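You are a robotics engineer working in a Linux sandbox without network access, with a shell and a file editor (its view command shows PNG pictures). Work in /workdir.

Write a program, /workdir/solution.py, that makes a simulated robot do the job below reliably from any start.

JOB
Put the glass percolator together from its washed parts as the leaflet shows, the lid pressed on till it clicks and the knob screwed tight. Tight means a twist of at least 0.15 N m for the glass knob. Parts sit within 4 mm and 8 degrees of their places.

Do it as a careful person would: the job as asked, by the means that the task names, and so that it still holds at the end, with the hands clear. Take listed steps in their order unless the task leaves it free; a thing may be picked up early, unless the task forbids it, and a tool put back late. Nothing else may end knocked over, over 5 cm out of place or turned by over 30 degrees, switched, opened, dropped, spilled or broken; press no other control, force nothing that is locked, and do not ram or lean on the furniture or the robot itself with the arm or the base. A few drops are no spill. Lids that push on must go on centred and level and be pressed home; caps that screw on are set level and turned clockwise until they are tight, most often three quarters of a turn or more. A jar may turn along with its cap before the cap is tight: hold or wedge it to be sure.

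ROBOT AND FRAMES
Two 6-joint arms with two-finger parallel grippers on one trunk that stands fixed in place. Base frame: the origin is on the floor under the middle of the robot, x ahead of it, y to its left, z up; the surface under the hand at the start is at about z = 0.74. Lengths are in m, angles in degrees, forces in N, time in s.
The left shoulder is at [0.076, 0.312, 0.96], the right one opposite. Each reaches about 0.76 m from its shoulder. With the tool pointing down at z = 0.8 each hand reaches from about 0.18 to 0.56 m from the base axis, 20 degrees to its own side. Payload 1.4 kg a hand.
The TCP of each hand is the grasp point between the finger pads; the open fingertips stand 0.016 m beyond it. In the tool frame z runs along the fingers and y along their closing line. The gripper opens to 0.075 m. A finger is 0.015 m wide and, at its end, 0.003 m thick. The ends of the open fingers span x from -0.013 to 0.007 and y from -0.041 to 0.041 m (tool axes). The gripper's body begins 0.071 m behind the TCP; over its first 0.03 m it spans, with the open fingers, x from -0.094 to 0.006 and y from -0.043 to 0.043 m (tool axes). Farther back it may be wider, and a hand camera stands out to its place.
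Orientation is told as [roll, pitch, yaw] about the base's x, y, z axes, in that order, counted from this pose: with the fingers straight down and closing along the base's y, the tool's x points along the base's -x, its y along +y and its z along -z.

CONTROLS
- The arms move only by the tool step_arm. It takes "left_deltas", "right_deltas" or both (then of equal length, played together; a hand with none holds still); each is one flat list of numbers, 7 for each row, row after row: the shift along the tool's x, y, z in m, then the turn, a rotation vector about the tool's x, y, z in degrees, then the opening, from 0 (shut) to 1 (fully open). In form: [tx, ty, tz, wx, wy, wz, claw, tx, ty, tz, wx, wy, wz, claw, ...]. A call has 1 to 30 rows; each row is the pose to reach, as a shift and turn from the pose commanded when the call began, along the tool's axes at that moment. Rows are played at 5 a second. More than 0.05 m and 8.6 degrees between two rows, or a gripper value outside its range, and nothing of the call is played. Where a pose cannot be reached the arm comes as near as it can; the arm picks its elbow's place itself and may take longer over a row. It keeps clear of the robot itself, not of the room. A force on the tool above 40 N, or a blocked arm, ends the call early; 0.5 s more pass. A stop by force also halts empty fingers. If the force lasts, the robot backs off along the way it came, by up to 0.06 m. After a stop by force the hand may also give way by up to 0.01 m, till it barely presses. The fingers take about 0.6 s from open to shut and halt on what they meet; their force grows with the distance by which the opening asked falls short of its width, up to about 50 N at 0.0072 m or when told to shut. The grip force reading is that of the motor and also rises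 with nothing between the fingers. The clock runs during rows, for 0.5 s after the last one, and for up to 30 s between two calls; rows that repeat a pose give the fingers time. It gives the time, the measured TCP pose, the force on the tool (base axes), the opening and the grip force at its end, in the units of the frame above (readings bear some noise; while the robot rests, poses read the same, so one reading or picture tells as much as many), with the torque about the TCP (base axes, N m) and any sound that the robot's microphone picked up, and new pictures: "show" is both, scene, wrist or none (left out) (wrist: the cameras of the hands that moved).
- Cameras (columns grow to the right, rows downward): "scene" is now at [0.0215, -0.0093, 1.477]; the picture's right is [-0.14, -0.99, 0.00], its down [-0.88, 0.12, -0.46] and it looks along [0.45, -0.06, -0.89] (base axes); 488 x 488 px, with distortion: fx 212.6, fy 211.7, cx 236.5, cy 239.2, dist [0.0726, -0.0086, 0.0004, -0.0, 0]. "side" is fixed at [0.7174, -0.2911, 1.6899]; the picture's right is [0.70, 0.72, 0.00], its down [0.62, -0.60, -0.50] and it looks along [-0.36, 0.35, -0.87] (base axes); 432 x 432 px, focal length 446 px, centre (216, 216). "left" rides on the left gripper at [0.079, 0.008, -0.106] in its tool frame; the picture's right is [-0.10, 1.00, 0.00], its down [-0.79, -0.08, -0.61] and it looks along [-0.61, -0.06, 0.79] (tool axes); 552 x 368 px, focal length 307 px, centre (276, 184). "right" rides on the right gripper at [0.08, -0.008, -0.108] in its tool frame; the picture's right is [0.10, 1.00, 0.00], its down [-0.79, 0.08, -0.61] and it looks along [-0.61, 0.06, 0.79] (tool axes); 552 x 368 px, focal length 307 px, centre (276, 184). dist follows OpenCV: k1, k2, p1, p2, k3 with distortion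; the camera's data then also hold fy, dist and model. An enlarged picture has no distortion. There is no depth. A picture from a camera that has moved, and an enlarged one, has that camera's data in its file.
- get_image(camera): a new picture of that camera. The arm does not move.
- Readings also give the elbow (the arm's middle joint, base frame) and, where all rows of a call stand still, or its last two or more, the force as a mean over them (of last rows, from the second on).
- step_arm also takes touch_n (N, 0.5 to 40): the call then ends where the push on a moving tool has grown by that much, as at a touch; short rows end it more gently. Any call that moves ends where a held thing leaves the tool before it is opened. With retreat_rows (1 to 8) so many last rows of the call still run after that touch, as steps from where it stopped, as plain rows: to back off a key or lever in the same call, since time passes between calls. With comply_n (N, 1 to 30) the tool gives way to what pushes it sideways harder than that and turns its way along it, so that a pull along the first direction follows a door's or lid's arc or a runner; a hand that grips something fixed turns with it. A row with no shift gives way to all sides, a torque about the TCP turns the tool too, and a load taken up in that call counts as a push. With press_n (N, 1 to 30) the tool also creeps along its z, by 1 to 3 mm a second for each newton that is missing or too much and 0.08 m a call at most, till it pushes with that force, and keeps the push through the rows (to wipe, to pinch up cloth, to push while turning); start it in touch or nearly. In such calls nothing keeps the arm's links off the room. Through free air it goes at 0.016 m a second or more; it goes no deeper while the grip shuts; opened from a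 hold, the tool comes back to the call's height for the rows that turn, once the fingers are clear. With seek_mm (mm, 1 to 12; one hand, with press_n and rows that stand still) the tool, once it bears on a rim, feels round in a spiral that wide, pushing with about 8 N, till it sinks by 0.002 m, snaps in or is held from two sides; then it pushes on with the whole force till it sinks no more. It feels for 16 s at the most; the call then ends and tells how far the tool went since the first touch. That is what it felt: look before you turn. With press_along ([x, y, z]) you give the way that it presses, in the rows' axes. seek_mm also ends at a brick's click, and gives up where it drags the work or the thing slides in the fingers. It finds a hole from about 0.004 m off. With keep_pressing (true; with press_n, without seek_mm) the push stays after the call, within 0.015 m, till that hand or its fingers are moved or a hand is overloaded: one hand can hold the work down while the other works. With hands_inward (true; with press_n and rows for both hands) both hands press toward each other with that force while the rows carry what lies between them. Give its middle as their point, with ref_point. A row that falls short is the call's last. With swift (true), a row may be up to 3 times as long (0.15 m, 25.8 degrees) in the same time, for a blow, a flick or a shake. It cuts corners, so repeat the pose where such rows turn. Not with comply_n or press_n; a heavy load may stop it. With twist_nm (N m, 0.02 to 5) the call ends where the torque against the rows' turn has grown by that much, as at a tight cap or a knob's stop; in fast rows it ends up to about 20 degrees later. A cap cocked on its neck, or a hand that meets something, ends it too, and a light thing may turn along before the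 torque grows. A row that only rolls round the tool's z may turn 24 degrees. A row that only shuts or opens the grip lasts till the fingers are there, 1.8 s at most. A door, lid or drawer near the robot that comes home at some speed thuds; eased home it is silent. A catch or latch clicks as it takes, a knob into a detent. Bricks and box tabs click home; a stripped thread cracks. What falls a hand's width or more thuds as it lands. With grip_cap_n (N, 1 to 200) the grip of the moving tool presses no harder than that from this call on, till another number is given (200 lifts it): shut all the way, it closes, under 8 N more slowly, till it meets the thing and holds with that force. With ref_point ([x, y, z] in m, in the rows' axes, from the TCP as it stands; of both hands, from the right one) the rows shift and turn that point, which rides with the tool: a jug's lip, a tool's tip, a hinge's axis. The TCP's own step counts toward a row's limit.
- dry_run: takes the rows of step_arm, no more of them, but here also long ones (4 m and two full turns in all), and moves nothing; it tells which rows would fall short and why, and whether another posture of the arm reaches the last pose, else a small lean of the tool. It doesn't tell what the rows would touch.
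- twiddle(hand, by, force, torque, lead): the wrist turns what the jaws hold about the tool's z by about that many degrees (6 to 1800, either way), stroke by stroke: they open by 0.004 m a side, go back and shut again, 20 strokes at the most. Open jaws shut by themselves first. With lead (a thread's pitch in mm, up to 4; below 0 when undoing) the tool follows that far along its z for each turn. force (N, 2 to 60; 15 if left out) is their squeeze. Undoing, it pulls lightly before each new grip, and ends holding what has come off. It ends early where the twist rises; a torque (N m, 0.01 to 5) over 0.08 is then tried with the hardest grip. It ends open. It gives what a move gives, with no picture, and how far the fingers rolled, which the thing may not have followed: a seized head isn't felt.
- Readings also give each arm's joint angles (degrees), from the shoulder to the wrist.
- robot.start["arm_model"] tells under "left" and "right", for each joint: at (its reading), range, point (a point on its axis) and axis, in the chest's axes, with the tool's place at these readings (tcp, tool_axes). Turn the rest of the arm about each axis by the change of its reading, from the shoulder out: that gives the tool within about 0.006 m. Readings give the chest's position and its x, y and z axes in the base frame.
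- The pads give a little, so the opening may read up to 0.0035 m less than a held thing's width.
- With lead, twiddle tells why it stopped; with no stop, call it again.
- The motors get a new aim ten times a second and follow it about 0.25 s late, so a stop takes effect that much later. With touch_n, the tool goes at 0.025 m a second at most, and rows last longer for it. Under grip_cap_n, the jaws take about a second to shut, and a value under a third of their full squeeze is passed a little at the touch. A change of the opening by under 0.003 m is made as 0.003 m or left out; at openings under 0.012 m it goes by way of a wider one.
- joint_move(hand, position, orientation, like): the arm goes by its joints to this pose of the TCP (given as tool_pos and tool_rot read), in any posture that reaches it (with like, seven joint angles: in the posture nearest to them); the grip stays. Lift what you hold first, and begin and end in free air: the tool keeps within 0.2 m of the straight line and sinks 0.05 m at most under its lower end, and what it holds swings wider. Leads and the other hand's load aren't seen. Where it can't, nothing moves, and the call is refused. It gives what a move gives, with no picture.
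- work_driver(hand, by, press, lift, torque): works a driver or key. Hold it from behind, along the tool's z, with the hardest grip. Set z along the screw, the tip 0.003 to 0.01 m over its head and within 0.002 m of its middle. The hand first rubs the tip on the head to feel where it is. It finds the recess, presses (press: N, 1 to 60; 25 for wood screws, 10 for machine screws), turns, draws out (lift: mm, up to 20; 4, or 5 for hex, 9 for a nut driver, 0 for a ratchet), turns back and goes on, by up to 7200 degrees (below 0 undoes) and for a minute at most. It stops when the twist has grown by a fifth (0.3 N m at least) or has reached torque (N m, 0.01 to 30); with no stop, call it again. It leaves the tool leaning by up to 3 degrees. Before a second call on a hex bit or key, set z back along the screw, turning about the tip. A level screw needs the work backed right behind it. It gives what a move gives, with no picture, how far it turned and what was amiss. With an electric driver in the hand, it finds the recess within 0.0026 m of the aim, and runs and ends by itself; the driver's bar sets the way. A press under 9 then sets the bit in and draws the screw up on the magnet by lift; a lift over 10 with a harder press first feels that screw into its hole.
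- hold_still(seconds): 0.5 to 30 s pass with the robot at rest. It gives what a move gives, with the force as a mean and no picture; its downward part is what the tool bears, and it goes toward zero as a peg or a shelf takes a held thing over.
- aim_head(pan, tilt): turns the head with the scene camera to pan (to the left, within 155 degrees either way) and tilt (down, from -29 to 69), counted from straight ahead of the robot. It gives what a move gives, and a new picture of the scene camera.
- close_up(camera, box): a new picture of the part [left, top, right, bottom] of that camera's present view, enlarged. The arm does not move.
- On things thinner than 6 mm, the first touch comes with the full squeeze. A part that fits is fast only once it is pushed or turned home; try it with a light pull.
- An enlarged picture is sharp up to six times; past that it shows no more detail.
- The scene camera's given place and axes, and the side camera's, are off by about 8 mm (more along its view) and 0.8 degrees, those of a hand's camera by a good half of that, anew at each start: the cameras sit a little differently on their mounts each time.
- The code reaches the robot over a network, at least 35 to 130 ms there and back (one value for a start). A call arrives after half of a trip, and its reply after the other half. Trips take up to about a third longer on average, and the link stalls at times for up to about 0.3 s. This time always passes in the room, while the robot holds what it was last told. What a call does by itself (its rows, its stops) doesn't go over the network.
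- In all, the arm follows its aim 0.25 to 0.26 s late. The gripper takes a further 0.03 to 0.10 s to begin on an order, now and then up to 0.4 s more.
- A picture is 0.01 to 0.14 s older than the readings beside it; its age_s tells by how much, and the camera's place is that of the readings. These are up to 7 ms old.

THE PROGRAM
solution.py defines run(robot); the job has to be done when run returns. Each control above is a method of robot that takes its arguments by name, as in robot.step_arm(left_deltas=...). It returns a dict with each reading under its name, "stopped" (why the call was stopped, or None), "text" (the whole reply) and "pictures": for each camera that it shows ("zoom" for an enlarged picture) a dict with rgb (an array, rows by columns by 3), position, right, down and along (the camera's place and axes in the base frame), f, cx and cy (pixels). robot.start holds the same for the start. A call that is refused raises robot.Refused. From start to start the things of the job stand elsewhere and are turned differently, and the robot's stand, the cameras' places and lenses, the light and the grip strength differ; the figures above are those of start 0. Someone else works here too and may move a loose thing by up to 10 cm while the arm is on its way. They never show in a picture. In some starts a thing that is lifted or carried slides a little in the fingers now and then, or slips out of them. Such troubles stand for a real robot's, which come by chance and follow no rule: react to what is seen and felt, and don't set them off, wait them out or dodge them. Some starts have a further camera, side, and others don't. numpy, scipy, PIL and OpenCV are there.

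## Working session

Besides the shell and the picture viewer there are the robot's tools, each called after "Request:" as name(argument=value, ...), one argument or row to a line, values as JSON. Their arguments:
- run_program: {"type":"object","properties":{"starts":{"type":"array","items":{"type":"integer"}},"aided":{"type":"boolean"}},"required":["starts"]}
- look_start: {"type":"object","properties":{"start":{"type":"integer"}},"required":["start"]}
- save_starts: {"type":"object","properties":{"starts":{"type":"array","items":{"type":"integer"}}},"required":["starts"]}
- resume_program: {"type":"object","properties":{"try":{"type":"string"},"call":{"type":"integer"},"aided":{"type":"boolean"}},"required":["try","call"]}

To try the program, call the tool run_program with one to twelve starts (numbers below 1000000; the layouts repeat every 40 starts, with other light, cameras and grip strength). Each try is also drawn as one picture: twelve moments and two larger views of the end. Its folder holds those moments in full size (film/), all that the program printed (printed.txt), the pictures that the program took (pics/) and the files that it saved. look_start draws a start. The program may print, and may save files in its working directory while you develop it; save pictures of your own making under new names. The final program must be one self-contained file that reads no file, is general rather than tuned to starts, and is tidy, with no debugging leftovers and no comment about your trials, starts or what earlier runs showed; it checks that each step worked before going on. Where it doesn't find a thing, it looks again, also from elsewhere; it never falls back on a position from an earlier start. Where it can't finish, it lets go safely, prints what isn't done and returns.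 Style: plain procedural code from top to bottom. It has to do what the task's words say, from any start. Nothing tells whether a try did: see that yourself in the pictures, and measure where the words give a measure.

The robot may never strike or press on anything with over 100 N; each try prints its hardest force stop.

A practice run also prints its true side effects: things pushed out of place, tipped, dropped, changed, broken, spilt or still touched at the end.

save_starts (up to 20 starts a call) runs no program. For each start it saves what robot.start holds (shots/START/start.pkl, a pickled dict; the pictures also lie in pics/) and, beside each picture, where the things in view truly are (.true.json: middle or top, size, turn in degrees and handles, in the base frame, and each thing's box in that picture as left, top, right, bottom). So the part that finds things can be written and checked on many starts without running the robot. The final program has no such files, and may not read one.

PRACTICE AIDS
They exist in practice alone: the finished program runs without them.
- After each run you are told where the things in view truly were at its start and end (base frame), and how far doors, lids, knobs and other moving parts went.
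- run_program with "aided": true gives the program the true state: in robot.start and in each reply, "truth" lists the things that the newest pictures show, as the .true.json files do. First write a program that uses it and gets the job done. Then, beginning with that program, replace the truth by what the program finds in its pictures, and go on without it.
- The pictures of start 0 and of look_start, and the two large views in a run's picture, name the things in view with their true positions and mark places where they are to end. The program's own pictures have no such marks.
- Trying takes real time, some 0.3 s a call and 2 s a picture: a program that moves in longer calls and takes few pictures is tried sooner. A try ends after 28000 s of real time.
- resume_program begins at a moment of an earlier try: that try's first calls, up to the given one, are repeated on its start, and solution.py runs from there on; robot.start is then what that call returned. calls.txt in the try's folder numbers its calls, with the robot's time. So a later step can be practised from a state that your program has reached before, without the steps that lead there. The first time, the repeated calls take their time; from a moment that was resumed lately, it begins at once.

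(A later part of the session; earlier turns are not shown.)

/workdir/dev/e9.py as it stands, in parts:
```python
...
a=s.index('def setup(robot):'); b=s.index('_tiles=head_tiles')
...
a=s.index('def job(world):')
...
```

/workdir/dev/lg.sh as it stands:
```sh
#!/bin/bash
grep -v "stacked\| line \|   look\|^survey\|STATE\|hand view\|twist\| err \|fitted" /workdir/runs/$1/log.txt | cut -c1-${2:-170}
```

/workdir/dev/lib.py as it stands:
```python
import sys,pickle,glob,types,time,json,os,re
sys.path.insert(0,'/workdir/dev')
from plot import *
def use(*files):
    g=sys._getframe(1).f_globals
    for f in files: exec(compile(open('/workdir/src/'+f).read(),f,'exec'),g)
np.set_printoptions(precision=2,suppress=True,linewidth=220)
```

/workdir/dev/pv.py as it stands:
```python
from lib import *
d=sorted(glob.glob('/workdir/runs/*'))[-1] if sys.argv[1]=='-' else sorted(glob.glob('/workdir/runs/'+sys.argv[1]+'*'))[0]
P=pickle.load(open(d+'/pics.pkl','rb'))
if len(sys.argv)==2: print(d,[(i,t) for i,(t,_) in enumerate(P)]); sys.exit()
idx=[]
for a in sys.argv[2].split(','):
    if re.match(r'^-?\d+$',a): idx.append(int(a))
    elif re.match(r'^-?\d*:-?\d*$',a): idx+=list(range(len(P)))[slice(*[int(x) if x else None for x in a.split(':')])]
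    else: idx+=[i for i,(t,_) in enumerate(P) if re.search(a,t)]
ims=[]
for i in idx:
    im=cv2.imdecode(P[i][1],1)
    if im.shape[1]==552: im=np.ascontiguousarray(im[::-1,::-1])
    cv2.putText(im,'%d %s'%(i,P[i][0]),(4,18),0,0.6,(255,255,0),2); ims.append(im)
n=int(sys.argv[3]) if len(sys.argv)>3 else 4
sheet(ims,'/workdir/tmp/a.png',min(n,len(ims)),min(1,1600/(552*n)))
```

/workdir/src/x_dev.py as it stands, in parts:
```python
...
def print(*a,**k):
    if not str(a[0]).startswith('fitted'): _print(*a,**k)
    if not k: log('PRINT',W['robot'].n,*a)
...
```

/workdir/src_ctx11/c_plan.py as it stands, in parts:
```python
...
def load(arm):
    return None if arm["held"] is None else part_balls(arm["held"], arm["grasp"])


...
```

Request:
run_program(
  starts=[80,81,83,84,85,87,89,91],
  aided=true,
)

```text
start 80: the program ran to its end; ended at 1262 s after 832 calls; force stops 0; side effects: none; picture: runs/067_start80/film.png
truly, at the start (base frame, m): percolator pot middle [0.388, 0.02, 0.806], turned 166.0 degrees; pump stem middle [0.416, 0.143, 0.811], turned 78.0 degrees; basket spring middle [0.271, 0.243, 0.749], turned -130.0 degrees; brass collar middle [0.175, 0.295, 0.744], turned 72.0 degrees; coffee basket middle [0.529, -0.203, 0.758], turned -54.0 degrees; mesh filter middle [0.402, -0.297, 0.75], turned -68.0 degrees; spreader plate middle [0.553, 0.316, 0.748], turned 95.0 degrees; sealing ring middle [0.348, 0.277, 0.762], turned -120.0 degrees; pot lid middle [0.304, -0.232, 0.756], turned -94.0 degrees; glass knob middle [0.291, -0.362, 0.754], turned 110.0 degrees; draining board middle [0.373, 0.32, 0.75], turned -120.0 degrees
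truly, at the end (base frame, m): percolator pot middle [0.389, 0.019, 0.806], turned 162.0 degrees; pump stem middle [0.4, 0.014, 0.815], turned 74.0 degrees; basket spring middle [0.4, 0.014, 0.811], turned -158.0 degrees; brass collar middle [0.4, 0.013, 0.824], turned 56.0 degrees; coffee basket middle [0.4, 0.013, 0.847], turned -26.0 degrees; mesh filter middle [0.4, 0.013, 0.841], turned -14.0 degrees; spreader plate middle [0.401, 0.014, 0.872], turned 44.0 degrees; sealing ring middle [0.401, 0.014, 0.885], turned -140.0 degrees; pot lid middle [0.401, 0.015, 0.881], turned -94.0 degrees; glass knob middle [0.401, 0.015, 0.901], turned -170.0 degrees; draining board middle [0.373, 0.32, 0.75], turned -120.0 degrees
brass collar: the brass collar is not under the hand
brass collar: the brass collar is not under the hand
pot lid: the right arm stopped: stopped in row 6 (right hand): the held thing left the tool; the commanded pose is now the measured one
The percolator is put together.
END 1223s [('stem', 4, 0), ('spring', 62, 0), ('collar', 80, 0), ('basket', 89, 0), ('filter', 91, 0), ('plate', 125, 0), ('lid', 125, 0), ('ring', 143, 0), ('knob', 147, 0)]

start 81: the program ran to its end; ended at 1284 s after 910 calls; force stops 1, the hardest at 40 N; side effects: none; picture: runs/067_start81/film.png
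truly, at the start (base frame, m): percolator pot middle [0.458, 0.014, 0.806], turned 35.0 degrees; pump stem middle [0.259, 0.029, 0.811], turned -94.0 degrees; basket spring middle [0.412, 0.332, 0.749], turned -138.0 degrees; brass collar middle [0.423, 0.154, 0.744], turned 75.0 degrees; coffee basket middle [0.506, -0.243, 0.758], turned 101.0 degrees; mesh filter middle [0.284, -0.112, 0.75], turned -30.0 degrees; spreader plate middle [0.542, 0.288, 0.748], turned -18.0 degrees; sealing ring middle [0.353, 0.221, 0.762], turned -98.0 degrees; pot lid middle [0.396, -0.314, 0.756], turned 80.0 degrees; glass knob middle [0.463, -0.118, 0.754], turned 154.0 degrees; draining board middle [0.36, 0.27, 0.75], turned -98.0 degrees
truly, at the end (base frame, m): percolator pot middle [0.457, 0.018, 0.806], turned 29.0 degrees; pump stem middle [0.445, 0.012, 0.815], turned -85.0 degrees; basket spring middle [0.444, 0.013, 0.811], turned 159.0 degrees; brass collar middle [0.445, 0.012, 0.824], turned 22.0 degrees; coffee basket middle [0.444, 0.012, 0.847], turned 149.0 degrees; mesh filter middle [0.444, 0.011, 0.841], turned -52.0 degrees; spreader plate middle [0.444, 0.012, 0.872], turned -60.0 degrees; sealing ring middle [0.445, 0.012, 0.885], turned -138.0 degrees; pot lid middle [0.446, 0.012, 0.881], turned 102.0 degrees; glass knob middle [0.446, 0.012, 0.901], turned 140.0 degrees; draining board middle [0.36, 0.271, 0.75], turned -98.0 degrees
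basket spring: the left arm stopped: stopped in row 2 (left hand): the force on the tool passed its limit at 40 N (the readings are from after the stop); the commanded pose is now the measured one
coffee basket: the coffee basket is not where it was
glass knob: the glass knob does not go on
The percolator is put together.
END 1275s [('stem', 4, 0), ('spring', 62, 0), ('collar', 80, 0), ('basket', 89, 0), ('filter', 91, 0), ('plate', 125, 0), ('lid', 125, 0), ('ring', 143, 0), ('knob', 147, 0)]

start 83: the program ran to its end; ended at 891 s after 627 calls; force stops 0; side effects: none; picture: runs/067_start83/film.png
truly, at the start (base frame, m): percolator pot middle [0.345, -0.108, 0.806], turned -61.0 degrees; pump stem middle [0.548, 0.309, 0.811], turned -114.0 degrees; basket spring middle [0.418, 0.291, 0.749], turned -108.0 degrees; brass collar middle [0.338, 0.378, 0.744], turned 102.0 degrees; coffee basket middle [0.504, -0.213, 0.758], turned -22.0 degrees; mesh filter middle [0.587, 0.078, 0.75], turned 167.0 degrees; spreader plate middle [0.269, 0.098, 0.748], turned -81.0 degrees; sealing ring middle [0.475, 0.118, 0.762], turned -59.0 degrees; pot lid middle [0.579, -0.358, 0.756], turned 129.0 degrees; glass knob middle [0.585, -0.21, 0.754], turned -136.0 degrees; draining board middle [0.449, 0.16, 0.75], turned -59.0 degrees
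truly, at the end (base frame, m): percolator pot middle [0.343, -0.11, 0.806], turned -61.0 degrees; pump stem middle [0.337, -0.099, 0.815], turned -170.0 degrees; basket spring middle [0.336, -0.098, 0.811], turned -160.0 degrees; brass collar middle [0.337, -0.098, 0.824], turned 17.0 degrees; coffee basket middle [0.336, -0.098, 0.847], turned 0.0 degrees; mesh filter middle [0.336, -0.099, 0.841], turned 132.0 degrees; spreader plate middle [0.337, -0.098, 0.872], turned -109.0 degrees; sealing ring middle [0.337, -0.1, 0.885], turned -153.0 degrees; pot lid middle [0.337, -0.099, 0.881], turned 162.0 degrees; glass knob middle [0.337, -0.099, 0.901], turned -129.0 degrees
The percolator is put together.
END 1018s [('stem', 4, 0), ('spring', 62, 0), ('collar', 80, 0), ('basket', 89, 0), ('filter', 91, 0), ('plate', 125, 0), ('lid', 125, 0), ('ring', 143, 0), ('knob', 147, 0)]

start 84: the program ran to its end; ended at 930 s after 683 calls; force stops 0; side effects: none; picture: runs/067_start84/film.png
truly, at the start (base frame, m): percolator pot middle [0.404, -0.108, 0.806], turned 115.0 degrees; pump stem middle [0.501, 0.248, 0.811], turned -145.0 degrees; basket spring middle [0.477, 0.184, 0.749], turned 28.0 degrees; brass collar middle [0.614, 0.113, 0.744], turned -98.0 degrees; coffee basket middle [0.461, -0.354, 0.758], turned -25.0 degrees; mesh filter middle [0.58, -0.495, 0.75], turned 136.0 degrees; spreader plate middle [0.544, 0.011, 0.748], turned 111.0 degrees; sealing ring middle [0.332, 0.061, 0.762], turned -88.0 degrees; pot lid middle [0.575, -0.229, 0.756], turned 69.0 degrees; glass knob middle [0.381, -0.474, 0.754], turned -82.0 degrees; draining board middle [0.33, 0.111, 0.75], turned -88.0 degrees
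truly, at the end (base frame, m): percolator pot middle [0.403, -0.108, 0.806], turned 112.0 degrees; pump stem middle [0.407, -0.12, 0.815], turned 165.0 degrees; basket spring middle [0.407, -0.12, 0.811], turned -11.0 degrees; brass collar middle [0.407, -0.12, 0.824], turned -131.0 degrees; coffee basket middle [0.407, -0.12, 0.847], turned -17.0 degrees; mesh filter middle [0.407, -0.119, 0.841], turned 167.0 degrees; spreader plate middle [0.408, -0.121, 0.872], turned 89.0 degrees; sealing ring middle [0.408, -0.12, 0.885], turned -106.0 degrees; pot lid middle [0.408, -0.12, 0.881], turned 74.0 degrees; glass knob middle [0.408, -0.12, 0.901], turned -44.0 degrees
coffee basket: the right arm stopped: stopped in row 6 (right hand): the held thing left the tool; the commanded pose is now the measured one
The percolator is put together.
END 1032s [('stem', 4, 0), ('spring', 62, 0), ('collar', 80, 0), ('basket', 89, 0), ('filter', 91, 0), ('plate', 125, 0), ('lid', 125, 0), ('ring', 143, 0), ('knob', 147, 0)]

start 85: the program ran to its end; ended at 973 s after 684 calls; force stops 0; side effects: none; picture: runs/067_start85/film.png
truly, at the start (base frame, m): percolator pot middle [0.41, -0.095, 0.806], turned 132.0 degrees; pump stem middle [0.554, 0.238, 0.811], turned 39.0 degrees; basket spring middle [0.49, 0.363, 0.749], turned -40.0 degrees; brass collar middle [0.311, 0.1, 0.744], turned -126.0 degrees; coffee basket middle [0.599, -0.046, 0.758], turned 125.0 degrees; mesh filter middle [0.494, -0.328, 0.75], turned 159.0 degrees; spreader plate middle [0.411, 0.087, 0.748], turned -53.0 degrees; sealing ring middle [0.43, 0.211, 0.762], turned -92.0 degrees; pot lid middle [0.61, -0.232, 0.756], turned 18.0 degrees; glass knob middle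 [0.308, -0.285, 0.754], turned 121.0 degrees; draining board middle [0.431, 0.261, 0.75], turned -92.0 degrees
truly, at the end (base frame, m): percolator pot middle [0.411, -0.096, 0.806], turned 130.0 degrees; pump stem middle [0.418, -0.104, 0.815], turned -2.0 degrees; basket spring middle [0.417, -0.104, 0.811], turned -88.0 degrees; brass collar middle [0.418, -0.105, 0.824], turned -122.0 degrees; coffee basket middle [0.417, -0.105, 0.847], turned 112.0 degrees; mesh filter middle [0.417, -0.105, 0.841], turned -172.0 degrees; spreader plate middle [0.418, -0.104, 0.872], turned -74.0 degrees; sealing ring middle [0.419, -0.105, 0.885], turned -170.0 degrees; pot lid middle [0.419, -0.105, 0.881], turned 26.0 degrees; glass knob middle [0.419, -0.105, 0.901], turned 77.0 degrees
The percolator is put together.
END 1116s [('stem', 4, 0), ('spring', 62, 0), ('collar', 80, 0), ('basket', 89, 0), ('filter', 91, 0), ('plate', 125, 0), ('lid', 125, 0), ('ring', 143, 0), ('knob', 147, 0)]

start 87: the program ran to its end; ended at 1012 s after 692 calls; force stops 0; side effects: none; picture: runs/067_start87/film.png
truly, at the start (base frame, m): percolator pot middle [0.423, -0.08, 0.806], turned -91.0 degrees; pump stem middle [0.282, -0.124, 0.811], turned -168.0 degrees; basket spring middle [0.289, 0.15, 0.749], turned 12.0 degrees; brass collar middle [0.517, 0.204, 0.744], turned -1.0 degrees; coffee basket middle [0.529, -0.003, 0.758], turned 154.0 degrees; mesh filter middle [0.543, -0.374, 0.75], turned 1.0 degrees; spreader plate middle [0.279, -0.02, 0.748], turned -54.0 degrees; sealing ring middle [0.412, 0.101, 0.762], turned -77.0 degrees; pot lid middle [0.385, -0.306, 0.756], turned -178.0 degrees; glass knob middle [0.585, -0.241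, 0.754], turned -122.0 degrees; draining board middle [0.4, 0.15, 0.75], turned -77.0 degrees
truly, at the end (base frame, m): percolator pot middle [0.422, -0.08, 0.806], turned -93.0 degrees; pump stem middle [0.422, -0.067, 0.815], turned 168.0 degrees; basket spring middle [0.422, -0.066, 0.811], turned -48.0 degrees; brass collar middle [0.422, -0.067, 0.824], turned -67.0 degrees; coffee basket middle [0.422, -0.067, 0.847], turned 139.0 degrees; mesh filter middle [0.422, -0.067, 0.841], turned 70.0 degrees; spreader plate middle [0.422, -0.066, 0.872], turned -30.0 degrees; sealing ring middle [0.424, -0.067, 0.885], turned -146.0 degrees; pot lid middle [0.423, -0.067, 0.881], turned -161.0 degrees; glass knob middle [0.423, -0.067, 0.901], turned -122.0 degrees
The percolator is put together.
END 1126s [('stem', 4, 0), ('spring', 62, 0), ('collar', 80, 0), ('basket', 89, 0), ('filter', 91, 0), ('plate', 125, 0), ('lid', 125, 0), ('ring', 143, 0), ('knob', 147, 0)]

start 89: the program ran to its end; ended at 983 s after 686 calls; force stops 0; side effects: none; picture: runs/067_start89/film.png
truly, at the start (base frame, m): percolator pot middle [0.405, 0.044, 0.806], turned 110.0 degrees; pump stem middle [0.551, 0.446, 0.811], turned 37.0 degrees; basket spring middle [0.525, 0.285, 0.749], turned -32.0 degrees; brass collar middle [0.507, 0.186, 0.744], turned -110.0 degrees; coffee basket middle [0.59, -0.172, 0.758], turned 92.0 degrees; mesh filter middle [0.457, -0.356, 0.75], turned -76.0 degrees; spreader plate middle [0.459, 0.271, 0.748], turned -102.0 degrees; sealing ring middle [0.302, 0.234, 0.762], turned -122.0 degrees; pot lid middle [0.311, -0.166, 0.756], turned 162.0 degrees; glass knob middle [0.542, 0.002, 0.754], turned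 85.0 degrees; draining board middle [0.328, 0.276, 0.75], turned -122.0 degrees
truly, at the end (base frame, m): percolator pot middle [0.405, 0.043, 0.806], turned 109.0 degrees; pump stem middle [0.408, 0.03, 0.815], turned -51.0 degrees; basket spring middle [0.408, 0.031, 0.811], turned -85.0 degrees; brass collar middle [0.408, 0.03, 0.824], turned -165.0 degrees; coffee basket middle [0.408, 0.03, 0.847], turned -160.0 degrees; mesh filter middle [0.408, 0.03, 0.841], turned -41.0 degrees; spreader plate middle [0.409, 0.03, 0.872], turned -139.0 degrees; sealing ring middle [0.41, 0.031, 0.885], turned 84.0 degrees; pot lid middle [0.409, 0.031, 0.881], turned 173.0 degrees; glass knob middle [0.409, 0.031, 0.901], turned 58.0 degrees; draining board middle [0.334, 0.275, 0.75], turned -120.0 degrees
coffee basket: the right arm stopped: stopped in row 7 (right hand): the held thing left the tool; the commanded pose is now the measured one
The percolator is put together.
END 1049s [('stem', 4, 0), ('spring', 62, 0), ('collar', 80, 0), ('basket', 89, 0), ('filter', 91, 0), ('plate', 125, 0), ('lid', 125, 0), ('ring', 143, 0), ('knob', 147, 0)]

start 91: the program ran to its end; ended at 923 s after 677 calls; force stops 0; side effects: none; picture: runs/067_start91/film.png
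truly, at the start (base frame, m): percolator pot middle [0.408, 0.129, 0.806], turned -36.0 degrees; pump stem middle [0.598, 0.121, 0.811], turned 73.0 degrees; basket spring middle [0.378, 0.336, 0.761], turned 53.0 degrees; brass collar middle [0.563, 0.46, 0.744], turned 107.0 degrees; coffee basket middle [0.426, -0.259, 0.758], turned -5.0 degrees; mesh filter middle [0.574, -0.167, 0.75], turned 102.0 degrees; spreader plate middle [0.545, 0.274, 0.748], turned -166.0 degrees; sealing ring middle [0.374, 0.287, 0.762], turned -128.0 degrees; pot lid middle [0.483, -0.055, 0.756], turned -20.0 degrees; glass knob middle [0.49, -0.337, 0.754], turned 145.0 degrees; draining board middle [0.405, 0.327, 0.75], turned -128.0 degrees
truly, at the end (base frame, m): percolator pot middle [0.405, 0.129, 0.806], turned -38.0 degrees; pump stem middle [0.394, 0.136, 0.815], turned 62.0 degrees; basket spring middle [0.394, 0.137, 0.811], turned 93.0 degrees; brass collar middle [0.394, 0.137, 0.824], turned 60.0 degrees; coffee basket middle [0.394, 0.136, 0.847], turned 40.0 degrees; mesh filter middle [0.394, 0.136, 0.841], turned 138.0 degrees; spreader plate middle [0.394, 0.136, 0.872], turned 168.0 degrees; sealing ring middle [0.394, 0.137, 0.885], turned -139.0 degrees; pot lid middle [0.395, 0.137, 0.881], turned -19.0 degrees; glass knob middle [0.395, 0.137, 0.901], turned -179.0 degrees; draining board middle [0.405, 0.326, 0.75], turned -128.0 degrees
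The percolator is put together.
END 1017s [('stem', 4, 0), ('spring', 62, 0), ('collar', 80, 0), ('basket', 89, 0), ('filter', 91, 0), ('plate', 125, 0), ('lid', 125, 0), ('ring', 143, 0), ('knob', 147, 0)]
```

```bash
cd /workdir; dev/lg.sh 067_start81 200 | grep -v twist | head -70; grep -n "PRINT" runs/067_start81/log.txt
```

```text
mount 0.89
mount 0.82
  20 route stem cost=0.49 left=1.0 yaw=-49.97 pitch=-28.0 goal=0.0
  35 picked stem grasp=[ 45.99   0.21 102.56] open=6.9 pitch=-27.93 roll=-0.12 true-pot [-189.33   22.77] z 58 tilt 0 | bel [-193.6    23.05   57.34] F [ 1. -0. -0.]
  50 entered stem ok=1.0 true-pot [-0.33  0.77] z 26 tilt 1 | bel [-0.8   0.68 26.26] F [-2.  2. -0.]
  52 lowered stem  true-pot [-1.33  0.77] z 6 tilt 0 | bel [-0.42  0.02  5.41] F [ 1. -1. -0.]
  55 released stem  true-pot [-1.33  0.77] z 4 tilt 0 F [ 1. -1. -0.]
  57 route spring cost=7.74 left=1.0 yaw=-6.53 pitch=-28.0 goal=0.0
  tipped basket spring s0.41 at [431.12 342.9  738.41] axis [ 0.01 -0.    1.  ]
  tipped basket spring s0.52 at [429.26 343.41 738.79] axis [ 0.01 -0.    1.  ]
  !! 78 stopped in row 2 (left hand): the force on the tool passed its limit at 40 N (the readings are from after the stop); the commanded pose is now the measured one []
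PRINT 78 basket spring: the left arm stopped: stopped in row 2 (left hand): the force on the tool passed its limit at 40 N (the readings are from after the stop); the commanded pose is now the measure
  79 trouble spring  true-pot [-33.33 323.77] z 2 tilt 2 F [1. 1. 0.]
  92 route spring cost=3.84 left=1.0 yaw=8.63 pitch=-22.0 goal=0.0
  110 picked spring grasp=[ 2.6   0.18 20.43] open=12.5 pitch=-22.25 roll=-0.0 true-pot [-32.33 323.77] z 47 tilt 0 | bel [-33.27 324.09  47.98] F [ 1. -1.  0.]
  142 entered spring ok=1.0 true-pot [-0.33  0.77] z 142 tilt 1 | bel [ -0.72   1.47 142.31] F [-1. -1. -0.]
  144 lowered spring  true-pot [-0.33 -0.23] z 76 tilt 1 | bel [-0.2   0.96 76.61] F [ 0. -0. -0.]
  147 released spring  true-pot [-0.33 -0.23] z 62 tilt 0 F [ 0. -0.  0.]
  150 route collar cost=0.88 left=1.0 yaw=-18.24 pitch=-22.0 goal=0.0
  162 picked collar grasp=[ 1.95  0.05 18.13] open=19.1 pitch=-21.77 roll=-0.23 true-pot [-23.33 145.77] z 46 tilt 0 | bel [-22.03 148.78  44.99] F [-0. -0. -0.]
  185 entered collar ok=1.0 true-pot [-0.33  0.77] z 141 tilt 2 | bel [ -0.1    1.19 141.49] F [ 1. -1. -0.]
  187 lowered collar  true-pot [-0.33  0.77] z 84 tilt 1 | bel [-0.17 -0.11 83.94] F [ 1. -1.  1.]
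  190 released collar  true-pot [-0.33  0.77] z 80 tilt 0 F [ 0.  0. -0.]
  193 route basket cost=0.43 left=0.0 yaw=8.4 pitch=-28.0 goal=0.0
  tipped coffee basket s0.76 at [ 545.62 -248.19  806.78] axis [-0.19  0.96  0.2 ]
  tipped coffee basket s0.18 at [ 665.09 -210.8   775.  ] axis [0.98 0.19 0.03]
  200 route basket cost=2.33 left=0.0 yaw=101.39 pitch=28.0 goal=[  0.4   -0.12   0.74  27.92 -46.  ]
  203 route basket drag=-6.72 left=0.0 how=[  8.65 -52.  ] shift=[-0.06  0.06  0.  ]
  218 dragged basket  true-pot [  46.67 -311.23] z 0 tilt 0 F [-0. -0. -1.]
  219 route basket cost=10.75 left=0.0 yaw=284.74 pitch=0.0 goal=[  0.31   0.03   0.74 434.74   0.  ]
  tipped coffee basket s0.13 at [ 590.6  -127.5   771.58] axis [-0.96 -0.29 -0.04]
  tipped coffee basket s0.09 at [ 555.16 -138.04  772.97] axis [0.94 0.33 0.03]
PRINT 224 coffee basket: the coffee basket is not where it was
  225 trouble basket  true-pot [  46.67 -311.23] z 0 tilt 0 F [-3. -0. -1.]
  238 route basket cost=0.68 left=0.0 yaw=-14.04 pitch=-28.0 goal=0.0
  257 picked basket grasp=[12.93  0.   37.47] open=11.6 pitch=-27.92 roll=-0.05 true-pot [  47.67 -312.23] z 44 tilt 0 | bel [  44.87 -315.6    45.78] F [ 1.  0. -0.]
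  293 entered basket ok=1.0 true-pot [-1.33 -0.23] z 135 tilt 2 | bel [ -1.39  -0.02 136.1 ] F [-0. -0. -0.]
  295 lowered basket  true-pot [-1.33 -0.23] z 93 tilt 0 | bel [-0.1   0.54 92.52] F [-2. -2. -1.]
  298 released basket  true-pot [-1.33 -0.23] z 89 tilt 0 F [2. 1. 0.]
  301 route filter cost=0.18 left=0.0 yaw=55.17 pitch=-22.0 goal=0.0
  318 picked filter grasp=[ 3.68 -0.02 22.15] open=20.1 pitch=-22.55 roll=-0.2 true-pot [-162.33 -117.23] z 49 tilt 1 | bel [-163.33 -115.11   48.66] F [1. 0. 1.]
  341 entered filter ok=1.0 true-pot [-2.33 -1.23] z 117 tilt 1 | bel [ -1.42  -0.62 117.75] F [-2. -1. -1.]
  343 lowered filter  true-pot [-3.33 -1.23] z 91 tilt 0 | bel [-1.77 -1.43 91.73] F [-1. -1. -0.]
  346 released filter  true-pot [-3.33 -1.23] z 91 tilt 0 F [0. 0. 0.]
  349 route plate cost=0.05 left=1.0 yaw=1.01 pitch=-22.0 goal=0.0
  367 picked plate grasp=[ 2.76 -0.06 20.6 ] open=16.8 pitch=-21.86 roll=-0.06 true-pot [ 96.67 280.77] z 47 tilt 0 | bel [ 98.82 284.8   47.45] F [ 0. -1. -0.]
  388 entered plate ok=1.0 true-pot [-3.33  0.77] z 138 tilt 2 | bel [ -3.06   0.01 138.56] F [-3.  2. -2.]
  390 lowered plate  true-pot [-1.33 -1.23] z 125 tilt 1 | bel [ -0.97  -0.8  125.96] F [-1.  0. -0.]
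  393 released plate  true-pot [-1.33 -0.23] z 125 tilt 0 F [ 1. -1. -0.]
  396 route lid cost=0.04 left=0.0 yaw=-0.3 pitch=-22.0 goal=0.0
  411 picked lid grasp=[ 7.82 -0.1  34.27] open=29.0 pitch=-22.01 roll=0.07 true-pot [ -51.33 -321.23] z 46 tilt 0 | bel [ -55.74 -324.1    45.33] F [-0.  0. -0.]
  442 entered lid ok=1.0 true-pot [-0.33 -1.23] z 129 tilt 1 | bel [ -0.3    0.07 129.25] F [-2. -1. -2.]
  443 lowered lid  true-pot [-0.33 -1.23] z 129 tilt 1 | bel [ -0.3    0.07 129.25] F [-2. -1. -2.]
  !! 447 None ['heard: snap']
  449 pressed lid force=17.0 true-pot [-0.45 -0.06] z 125 tilt 0 | bel [  0.06  -0.3  125.15] F [-2. -1.  0.]
  452 released lid  true-pot [-0.45 -0.06] z 125 tilt 0 F [0. 0. 0.]
  453 route ring cost=0.21 left=1.0 yaw=-10.63 pitch=-22.0 goal=0.0
  472 picked ring grasp=[-0.72 17.15 11.44] open=5.3 pitch=-22.03 roll=-1.74 true-pot [-91.45 214.94] z 69 tilt 2 | bel [-90.11 219.25  68.61] F [-2.  1. -1.]
  493 entered ring ok=1.0 true-pot [-0.45 -0.06] z 161 tilt 4 | bel [ -0.6    0.78 162.79] F [-2.  0. -1.]
  494 lowered ring  true-pot [-0.45 -0.06] z 161 tilt 4 | bel [ -0.6    0.78 162.79] F [-2.  0. -1.]
  497 released ring  true-pot [ 0.55 -0.06] z 139 tilt 27 F [-1.  1. -0.]
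  502 ring ring flat=0.19 caught=0.76 at=[  0.19   0.4  151.86] tilt_=[24.3   8.17] true-pot [ 0.55 -0.06] z 139 tilt 27 F [1. 0. 1.]
  516 fork ring off=[  0.15  -0.32 157.69] askew=8.42 true-pot [-0.45 -1.06] z 143 tilt 0 F [ 2. -2.  1.]
  518 forked ring off=[ -0.95   0.84 146.59] true-pot [-0.45 -1.06] z 143 tilt 0 F [-1. -0.  2.]
  523 ring ring flat=0.78 caught=0.79 at=[ -0.33  -0.44 143.16] tilt_=[-1.17  0.31] true-pot [-0.45 -1.06] z 143 tilt 0 F [ 2. -2. -0.]
  523 route knob cost=0.02 left=0.0 yaw=24.71 pitch=-22.0 goal=0.0
  543 picked knob grasp=[ 4.28 -0.14 21.04] open=36.6 pitch=-22.04 roll=0.19 true-pot [  14.55 -126.06] z 45 tilt 1 | bel [  13.42 -126.83   44.39] F [-0.  1. -0.] yaws [153.0, 118.0, 36.0]
  560 entered knob ok=0.0 true-pot [1.55 1.94] z 159 tilt 0 | bel [  2.26   2.05 156.76] F [-3. -2. -2.] yaws [167.0, 118.0, 36.0]
  561 lowered knob  true-pot [2.55 2.94] z 160 tilt 1 | bel [  2.26   2.05 156.76] F [-3. -2. -2.] yaws [167.0, 118.0, 36.0]
PRINT 561 glass knob: the glass knob does not go on
23:PRINT 57 fitted: the pump stem
33:PRINT 78 basket spring: the left arm stopped: stopped in row 2 (left hand): the force on the tool passed its limit at 40 N (the readings are from after the stop); the commanded pose is now the measured one
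60:PRINT 150 fitted: the basket spring
86:PRINT 193 fitted: the brass collar
103:PRINT 224 coffee basket: the coffee basket is not where it was
136:PRINT 301 fitted: the coffee basket
160:PRINT 349 fitted: the mesh filter
183:PRINT 396 fitted: the spreader plate
209:PRINT 453 fitted: the pot lid
237:PRINT 523 fitted: the sealing ring
255:PRINT 561 glass knob: the glass knob does not go on
311:PRINT 907 fitted: the glass knob
312:PRINT 909 The percolator is put together.
313:PRINT 910 END 1275s [('stem', 4, 0), ('spring', 62, 0), ('collar', 80, 0), ('basket', 89, 0), ('filter', 91, 0), ('plate', 125, 0), ('lid', 125, 0), ('ring', 143, 0), ('knob', 147, 0)]
```

```bash
cd /workdir; dev/lg.sh 067_start80 200 | grep -v twist | sed -n 10,60p
```

```text
  102 entered spring ok=1.0 true-pot [ 0.55 -1.15] z 143 tilt 1 | bel [  0.36  -0.37 142.32] F [-1. -0. -0.]
  104 lowered spring  true-pot [-0.45 -2.15] z 86 tilt 0 | bel [ 0.31 -0.73 85.71] F [0. 1. 0.]
  107 released spring  true-pot [-0.45 -2.15] z 62 tilt 0 F [1. 2. 1.]
  130 route collar cost=6.08 left=1.0 yaw=-12.97 pitch=28.0 goal=[  0.34   0.18   0.74 -23.22  28.  ]
PRINT 135 brass collar: the brass collar is not under the hand
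  136 trouble collar  true-pot [-224.45  277.85] z 0 tilt 0 F [-1. -1.  0.]
  166 route collar cost=6.95 left=1.0 yaw=1.94 pitch=28.0 goal=[ 0.34  0.48  0.74 32.72 28.  ]
PRINT 171 brass collar: the brass collar is not under the hand
  172 trouble collar  true-pot [-224.45  277.85] z 0 tilt 0 F [ 0.  0. -1.]
  202 route collar cost=8.15 left=1.0 yaw=16.98 pitch=36.0 goal=[ 0.34  0.45  0.74 58.16 36.  ]
  220 picked collar grasp=[-6.37  0.23 17.14] open=19.2 pitch=36.55 roll=-0.88 true-pot [-181.45  280.85] z 45 tilt 1 | bel [-178.11  287.42   45.3 ] F [ 1. -0.  0.]
  223 down collar  true-pot [-57.45 419.85] z 0 tilt 1 | bel [-52.63 426.97   3.03] F [1. 1. 2.]
  225 route collar cost=0.26 left=1.0 yaw=28.26 pitch=-22.0 goal=0.0
  241 picked collar grasp=[ 1.42  0.04 19.18] open=18.8 pitch=-21.44 roll=-0.71 true-pot [-57.45 418.85] z 46 tilt 0 | bel [-51.91 427.63  45.53] F [ 0. -0. -1.]
  259 entered collar ok=1.0 true-pot [-1.45 -1.15] z 139 tilt 2 | bel [ -2.09  -1.41 139.59] F [-0.  1. -1.]
  261 lowered collar  true-pot [-0.45 -2.15] z 83 tilt 1 | bel [-0.2  -2.16 83.29] F [-2.  0. -1.]
  264 released collar  true-pot [-0.45 -1.15] z 80 tilt 0 F [-1. -0. -0.]
  267 route basket cost=0.04 left=0.0 yaw=13.41 pitch=-22.0 goal=0.0
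  284 picked basket grasp=[ 9.9   0.24 39.7 ] open=11.8 pitch=-21.72 roll=-0.31 true-pot [ 131.55 -219.15] z 45 tilt 0 | bel [ 127.02 -217.46   45.7 ] F [ 2.  0. -1.]
  310 entered basket ok=1.0 true-pot [-1.45 -2.15] z 140 tilt 1 | bel [ -1.    -2.21 140.92] F [-0.  0. -0.]
  312 lowered basket  true-pot [-1.45 -2.15] z 91 tilt 0 | bel [-0.74 -1.05 91.54] F [-0.  0. -1.]
  315 released basket  true-pot [-0.45 -1.15] z 89 tilt 0 F [-1.  0. -1.]
  318 route filter cost=0.37 left=0.0 yaw=3.06 pitch=-22.0 goal=0.0
  332 picked filter grasp=[ 2.97  0.03 21.63] open=19.5 pitch=-22.5 roll=0.09 true-pot [   6.55 -314.15] z 48 tilt 0 | bel [   0.25 -312.36   47.24] F [ 0. -1.  0.]
  361 entered filter ok=1.0 true-pot [-1.45 -2.15] z 119 tilt 0 | bel [ -1.08  -2.1  119.72] F [-1. -2. -1.]
  363 lowered filter  true-pot [-0.45 -2.15] z 98 tilt 1 | bel [-0.71 -1.18 98.85] F [ 0. -1. -1.]
  366 released filter  true-pot [-0.45 -2.15] z 91 tilt 0 F [-0. -1. -0.]
  369 route plate cost=0.04 left=1.0 yaw=2.79 pitch=-22.0 goal=0.0
  385 picked plate grasp=[ 3.47  0.21 21.34] open=17.1 pitch=-21.9 roll=-0.65 true-pot [154.55 299.85] z 41 tilt 0 | bel [157.53 296.1   41.1 ] F [ 1.  1. -1.]
  402 entered plate ok=1.0 true-pot [-0.45 -1.15] z 134 tilt 2 | bel [ -2.51  -0.01 136.36] F [-2.  1. -1.]
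  404 lowered plate  true-pot [ 0.55 -2.15] z 125 tilt 1 | bel [ -1.33  -0.56 126.1 ] F [ 0. -0.  2.]
  407 released plate  true-pot [ 0.55 -1.15] z 125 tilt 0 F [ 1. -0. -1.]
  410 route lid cost=0.4 left=0.0 yaw=49.29 pitch=-22.0 goal=0.0
  440 picked lid grasp=[ 7.7   0.1  34.33] open=28.8 pitch=-21.67 roll=-0.25 true-pot [ -95.45 -248.15] z 48 tilt 0 | bel [-100.36 -240.89   46.56] F [ 2.  0. -0.]
  !! 441 stopped in row 6 (right hand): the held thing left the tool; the commanded pose is now the measured one []
PRINT 441 pot lid: the right arm stopped: stopped in row 6 (right hand): the held thing left the tool; the commanded pose is now the measured one
  442 trouble lid  true-pot [ -78.45 -220.15] z 0 tilt 0 F [-2. -1. -1.]
  455 route lid cost=0.14 left=0.0 yaw=23.57 pitch=-22.0 goal=0.0
  468 picked lid grasp=[ 8.36 -0.03 35.24] open=28.8 pitch=-22.05 roll=0.21 true-pot [ -78.45 -219.15] z 46 tilt 0 | bel [ -81.07 -213.07   45.62] F [-0.  0. -1.]
  488 entered lid ok=1.0 true-pot [-0.45 -1.15] z 128 tilt 1 | bel [ -0.52  -0.75 128.53] F [-1. -0. -1.]
  489 lowered lid  true-pot [-0.45 -1.15] z 128 tilt 1 | bel [ -0.52  -0.75 128.53] F [-1. -0. -1.]
  !! 493 None ['heard: snap']
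  495 pressed lid force=17.0 true-pot [0.6  0.05] z 125 tilt 0 | bel [ -0.94  -0.9  124.62] F [-1.  0.  1.]
  498 released lid  true-pot [0.6  0.05] z 125 tilt 0 F [ 1.  0. -0.]
  499 route ring cost=1.04 left=1.0 yaw=-32.88 pitch=-22.0 goal=0.0
  518 picked ring grasp=[-0.84 16.86 11.74] open=5.0 pitch=-22.26 roll=-4.48 true-pot [-46.4  260.05] z 67 tilt 4 | bel [-43.67 257.86  66.31] F [ 1. -0. -0.]
  529 entered ring ok=1.0 true-pot [0.6  0.05] z 160 tilt 4 | bel [ -1.3    0.75 161.27] F [-1.  0. -0.]
  530 lowered ring  true-pot [0.6  0.05] z 160 tilt 4 | bel [ -1.3    0.75 161.27] F [-1.  0. -0.]
  533 released ring  true-pot [1.6  0.05] z 143 tilt 0 F [-0. -1.  0.]
  538 ring ring flat=0.68 caught=0.69 at=[  0.35   0.17 143.23] tilt_=[-0.55  0.54] true-pot [1.6  0.05] z 143 tilt 0 F [ 0. -0.  0.]
  538 route knob cost=0.63 left=0.0 yaw=-71.55 pitch=-22.0 goal=0.0
```

```bash
cd /workdir; python3 - <<'E'
import pickle
p=pickle.load(open('runs/067_start81/pics.pkl','rb'))
print([(i,a[0]) for i,a in enumerate(p)][:110])
E
sed -n 24,34p runs/067_start81/log.txt; sed -n 86,106p runs/067_start81/log.txt; awk '$1>=57 && $1<=80' runs/067_start81/moves.txt | cut -c1-220
```

```text
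[(0, 'pump stem 0.70'), (1, 'pump stem 0.70'), (2, 'pump stem 0.67'), (3, 'pump stem 0.73'), (4, 'picked pump stem'), (5, 'pump stem 0.65'), (6, 'percolator pot 0.70'), (7, 'pump stem 0.71'), (8, 'percolator pot 0.70'), (9, 'percolator pot 0.69'), (10, 'entered pump stem'), (11, 'lowered pump stem'), (12, 'released pump stem'), (13, 'percolator pot 0.68'), (14, 'in pump stem 0.56'), (15, 'basket spring 0.43'), (16, 'tipped basket spring 0.41'), (17, 'tipped basket spring 0.52'), (18, 'basket spring 0.40'), (19, 'basket spring 0.35'), (20, 'basket spring 0.37'), (21, 'trouble basket spring'), (22, 'basket spring 0.50'), (23, 'basket spring 0.52'), (24, 'basket spring 0.46'), (25, 'basket spring 0.54'), (26, 'picked basket spring'), (27, 'basket spring 0.53'), (28, 'percolator pot 0.69'), (29, 'in pump stem 0.55'), (30, 'basket spring 0.56'), (31, 'percolator pot 0.68'), (32, 'basket spring 0.55'), (33, 'percolator pot 0.67'), (34, 'basket spring 0.56'), (35, 'percolator pot 0.67'), (36, 'entered basket spring'), (37, 'lowered basket spring'), (38, 'released basket spring'), (39, 'percolator pot 0.65'), (40, 'in pump stem 0.61'), (41, 'in basket spring 0.36'), (42, 'brass collar 0.82'), (43, 'brass collar 0.77'), (44, 'brass collar 0.69'), (45, 'brass collar 0.67'), (46, 'picked brass collar'), (47, 'brass collar 0.66'), (48, 'percolator pot 0.67'), (49, 'in pump stem 0.56'), (50, 'brass collar 0.63'), (51, 'percolator pot 0.69'), (52, 'brass collar 0.63'), (53, 'percolator pot 0.69'), (54, 'brass collar 0.62'), (55, 'percolator pot 0.69'), (56, 'entered brass collar'), (57, 'lowered brass collar'), (58, 'released brass collar'), (59, 'percolator pot 0.64'), (60, 'in pump stem 0.60'), (61, 'in brass collar 0.77'), (62, 'coffee basket 0.12'), (63, 'tipped coffee basket 0.76'),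 (64, 'tipped coffee basket 0.18'), (65, 'coffee basket 0.62'), (66, 'coffee basket 0.72'), (67, 'coffee basket 0.76'), (68, 'coffee basket 0.67'), (69, 'dragged coffee basket'), (70, 'coffee basket 0.08'), (71, 'tipped coffee basket 0.13'), (72, 'tipped coffee basket 0.09'), (73, 'trouble coffee basket'), (74, 'coffee basket 0.75'), (75, 'coffee basket 0.79'), (76, 'coffee basket 0.77'), (77, 'coffee basket 0.80'), (78, 'picked coffee basket'), (79, 'coffee basket 0.79'), (80, 'percolator pot 0.66'), (81, 'in pump stem 0.51'), (82, 'coffee basket 0.79'), (83, 'percolator pot 0.62'), (84, 'coffee basket 0.76'), (85, 'percolator pot 0.63'), (86, 'coffee basket 0.77'), (87, 'percolator pot 0.62'), (88, 'coffee basket 0.77'), (89, 'percolator pot 0.62'), (90, 'coffee basket 0.77'), (91, 'percolator pot 0.62'), (92, 'entered coffee basket'), (93, 'lowered coffee basket'), (94, 'released coffee basket'), (95, 'percolator pot 0.63'), (96, 'in pump stem 0.48'), (97, 'in coffee basket 0.73'), (98, 'mesh filter 0.94'), (99, 'mesh filter 0.89'), (100, 'mesh filter 0.86'), (101, 'mesh filter 0.82'), (102, 'picked mesh filter'), (103, 'mesh filter 0.84'), (104, 'percolator pot 0.61'), (105, 'in pump stem 0.43'), (106, 'mesh filter 0.74'), (107, 'mesh filter 0.69'), (108, 'percolator pot 0.63'), (109, 'mesh filter 0.70')]
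STATE 57 basket spring
  57 route spring cost=7.74 left=1.0 yaw=-6.53 pitch=-28.0 goal=0.0
   look basket spring s0.43 d [  0.54 -11.71  -1.51] tilt [-0.04  0.41]
  tipped basket spring s0.41 at [431.12 342.9  738.41] axis [ 0.01 -0.    1.  ]
  tipped basket spring s0.52 at [429.26 343.41 738.79] axis [ 0.01 -0.    1.  ]
   look basket spring s0.40 d [-0.13 -0.14  0.59] tilt [ 0.75 -0.11]
   look basket spring s0.35 d [ 0.55  0.84 -0.53] tilt [ 0.32 -0.16]
   look basket spring s0.37 d [ 0.3   0.79 -0.56] tilt [ 0.42 -0.5 ]
  !! 78 stopped in row 2 (left hand): the force on the tool passed its limit at 40 N (the readings are from after the stop); the commanded pose is now the measured one []
PRINT 78 basket spring: the left arm stopped: stopped in row 2 (left hand): the force on the tool passed its limit at 40 N (the readings are from after the stop); the commanded pose is now the measured one
  79 trouble spring  true-pot [-33.33 323.77] z 2 tilt 2 F [1. 1. 0.]
PRINT 193 fitted: the brass collar
STATE 193 coffee basket
  193 route basket cost=0.43 left=0.0 yaw=8.4 pitch=-28.0 goal=0.0
   look coffee basket s0.12 d [ 4.42 -0.13  0.39] tilt [3.69 5.21]
  tipped coffee basket s0.76 at [ 545.62 -248.19  806.78] axis [-0.19  0.96  0.2 ]
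  tipped coffee basket s0.18 at [ 665.09 -210.8   775.  ] axis [0.98 0.19 0.03]
  200 route basket cost=2.33 left=0.0 yaw=101.39 pitch=28.0 goal=[  0.4   -0.12   0.74  27.92 -46.  ]
   look coffee basket s0.62 d [ 51.98  11.87 -39.92] tilt [-7.14 53.24]
  203 route basket drag=-6.72 left=0.0 how=[  8.65 -52.  ] shift=[-0.06  0.06  0.  ]
   look coffee basket s0.72 d [40.75 18.84 -6.42] tilt [-11.52  54.93]
   look coffee basket s0.76 d [4.14 5.46 4.05] tilt [-14.31  54.01]
   look coffee basket s0.67 d [-3.41  0.02  1.09] tilt [-14.22  54.04]
  218 dragged basket  true-pot [  46.67 -311.23] z 0 tilt 0 F [-0. -0. -1.]
  219 route basket cost=10.75 left=0.0 yaw=284.74 pitch=0.0 goal=[  0.31   0.03   0.74 434.74   0.  ]
   look coffee basket s0.08 d [49.05 -5.27  0.32] tilt [-18.17  53.34]
  tipped coffee basket s0.13 at [ 590.6  -127.5   771.58] axis [-0.96 -0.29 -0.04]
  tipped coffee basket s0.09 at [ 555.16 -138.04  772.97] axis [0.94 0.33 0.03]
PRINT 224 coffee basket: the coffee basket is not where it was
  225 trouble basket  true-pot [  46.67 -311.23] z 0 tilt 0 F [-3. -0. -1.]
survey {'pot': [20.0, 13.0, 0.0], 'lid': [16.0, 12.0, 0.0], 'ring': [21.0, 20.0, 0.0], 'filter': [16.0, 15.0, 0.0], 'knob': [20.0, 13.0, 0.0], 'basket': [18.0, 11.0, 0.0], 'plate': [26.0, 21.0, 0.0]}
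  238 route basket cost=0.68 left=0.0 yaw=-14.04 pitch=-28.0 goal=0.0
58 l pick>travel>travel>glide n24 aim [ -9.24  17.68 132.01   4.25  82.61 -14.75] q [ -8.64  16.79 130.79   5.69  83.72 -13.9 ] tcp [422.7 355.1 802.3] F [-1. -0. -0.] sag [-0.02  0.01 -0.13 -0.17 -0.03  0.01]
62 l pick>pick>reach>glide n7 aim [ -6.02  22.31 134.16  -2.52  85.94 -10.64] q [ -6.03  21.12 133.13  -1.16  85.11 -11.3 ] tcp [422.6 342.8 776.7] F [ 0.  0. -0.] sag [-0.03  0.01 -0.11 -0.19 -0.03  0.04]
64 l pick>pick>reach>glide n6 aim [ -7.1   25.78 135.01  -6.99  83.7  -12.59] q [ -6.43  24.5  134.3   -6.    84.91 -11.7 ] tcp [422.2 344.9 758.9] F [ 0. -0. -0.] sag [-0.13 -0.05 -0.13 -0.18 -0.08 -0.03]
65 l pick>pick>settle>creep n3 aim [ -6.61  24.26 134.16  -7.71  84.83 -11.74] q [ -6.42  24.47 134.3   -6.39  84.91 -11.7 ] tcp [423.9 345.  759.6] F [-0. -0. -0.] sag [-0.13 -0.05 -0.13 -0.18 -0.08 -0.03]
66 l pick>pick>settle>creep n3 aim [ -6.61  24.26 134.16  -5.21  84.83 -11.74] q [ -6.4   24.48 134.29  -6.4   84.9  -11.7 ] tcp [424.  344.9 759.6] F [ 0. -1. -1.] sag [-0.13 -0.05 -0.13 -0.18 -0.08 -0.03]
67 l pick>pick>settle>creep n3 aim [ -6.61  24.26 134.16  -5.04  84.83 -11.74] q [ -6.37  24.44 134.31  -5.99  84.93 -11.71] tcp [422.3 344.6 759.2] F [-1.  0.  0.] sag [-0.13 -0.05 -0.13 -0.18 -0.08 -0.03]
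68 l pick>pick>settle>creep n3 aim [ -7.15  24.26 134.16  -7.63  84.83 -11.74] q [ -6.51  24.46 134.29  -6.4   84.91 -11.6 ] tcp [424.  345.5 759.7] F [ 0. -1. -0.] sag [-0.13 -0.05 -0.13 -0.18 -0.08 -0.03]
69 l pick>pick>settle>creep n3 aim [ -6.61  24.26 134.16  -5.16  84.83 -11.74] q [ -6.57  24.43 134.28  -6.1   84.93 -11.71] tcp [422.9 345.9 759.5] F [-0.  0. -0.] sag [-0.13 -0.05 -0.13 -0.18 -0.08 -0.03]
70 l pick>pick>settle>creep n3 aim [ -6.1   24.26 134.16  -6.4   84.83 -11.74] q [ -6.62  24.42 134.27  -6.11  84.91 -11.7 ] tcp [423.  346.1 759.6] F [-1.  0.  1.] sag [-0.13 -0.05 -0.13 -0.18 -0.08 -0.03]
71 l pick>pick>settle>creep n3 aim [ -6.    24.26 134.16  -6.4   84.83 -11.74] q [ -6.6   24.42 134.27  -6.1   84.9  -11.7 ] tcp [423.  346.  759.6] F [ 0.  0. -1.] sag [-0.13 -0.05 -0.13 -0.18 -0.08 -0.03]
72 l pick>pick>settle>creep n3 aim [ -5.91  24.26 134.16  -6.4   84.83 -11.74] q [ -6.58  24.43 134.26  -6.11  84.94 -11.71] tcp [423.1 346.  759.6] F [-1. -0. -1.] sag [-0.13 -0.05 -0.13 -0.18 -0.08 -0.03]
73 l pick>pick>settle>creep n3 aim [ -5.83  24.26 134.16  -6.4   84.83 -11.74] q [ -6.58  24.42 134.25  -6.11  84.94 -11.71] tcp [423.2 346.  759.7] F [ 0. -0. -1.] sag [-0.13 -0.05 -0.13 -0.18 -0.08 -0.03]
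74 l pick>pick>settle>creep n3 aim [ -5.75  24.26 134.16  -6.4   84.83 -11.74] q [ -6.51  24.44 134.22  -6.08  84.91 -11.7 ] tcp [423.4 345.5 759.7] F [-0. -0. -1.] sag [-0.13 -0.05 -0.13 -0.18 -0.08 -0.03]
77 l pick>pick>grip>set_gap n3 aim [ -6.64  24.39 134.08  -6.26  84.82 -11.73] q [ -6.51  24.42 134.21  -6.08  84.9  -11.7 ] tcp [423.5 345.5 759.8] F [-0. -0.  1.] sag [-0.13 -0.05 -0.13 -0.18 -0.08 -0.03]
78 l advance>pick>pick>grip n3 aim [ -6.64  24.39 134.08  -6.26  84.82 -11.73] q [ -6.44  23.86 134.18  -6.4   84.62 -11.7 ] tcp [427.  344.6 763.7] F [1. 1. 0.] sag [-0.13 -0.05 -0.13 -0.18 -0.08 -0.03]
80 l recover>back_off>back_off>set_gap n3 aim [ -6.56  23.81 134.05  -6.58  84.53 -11.74] q [ -6.48  23.86 134.18  -6.41  84.59 -11.7 ] tcp [427.  344.8 763.7] F [-1. -0.  0.] sag [-0.13 -0.05 -0.13 -0.18 -0.08 -0.03]
```

```bash
cd /workdir; python3 dev/pv.py 067_start81 15:26,62:75 6
```

```text
(no output)
```

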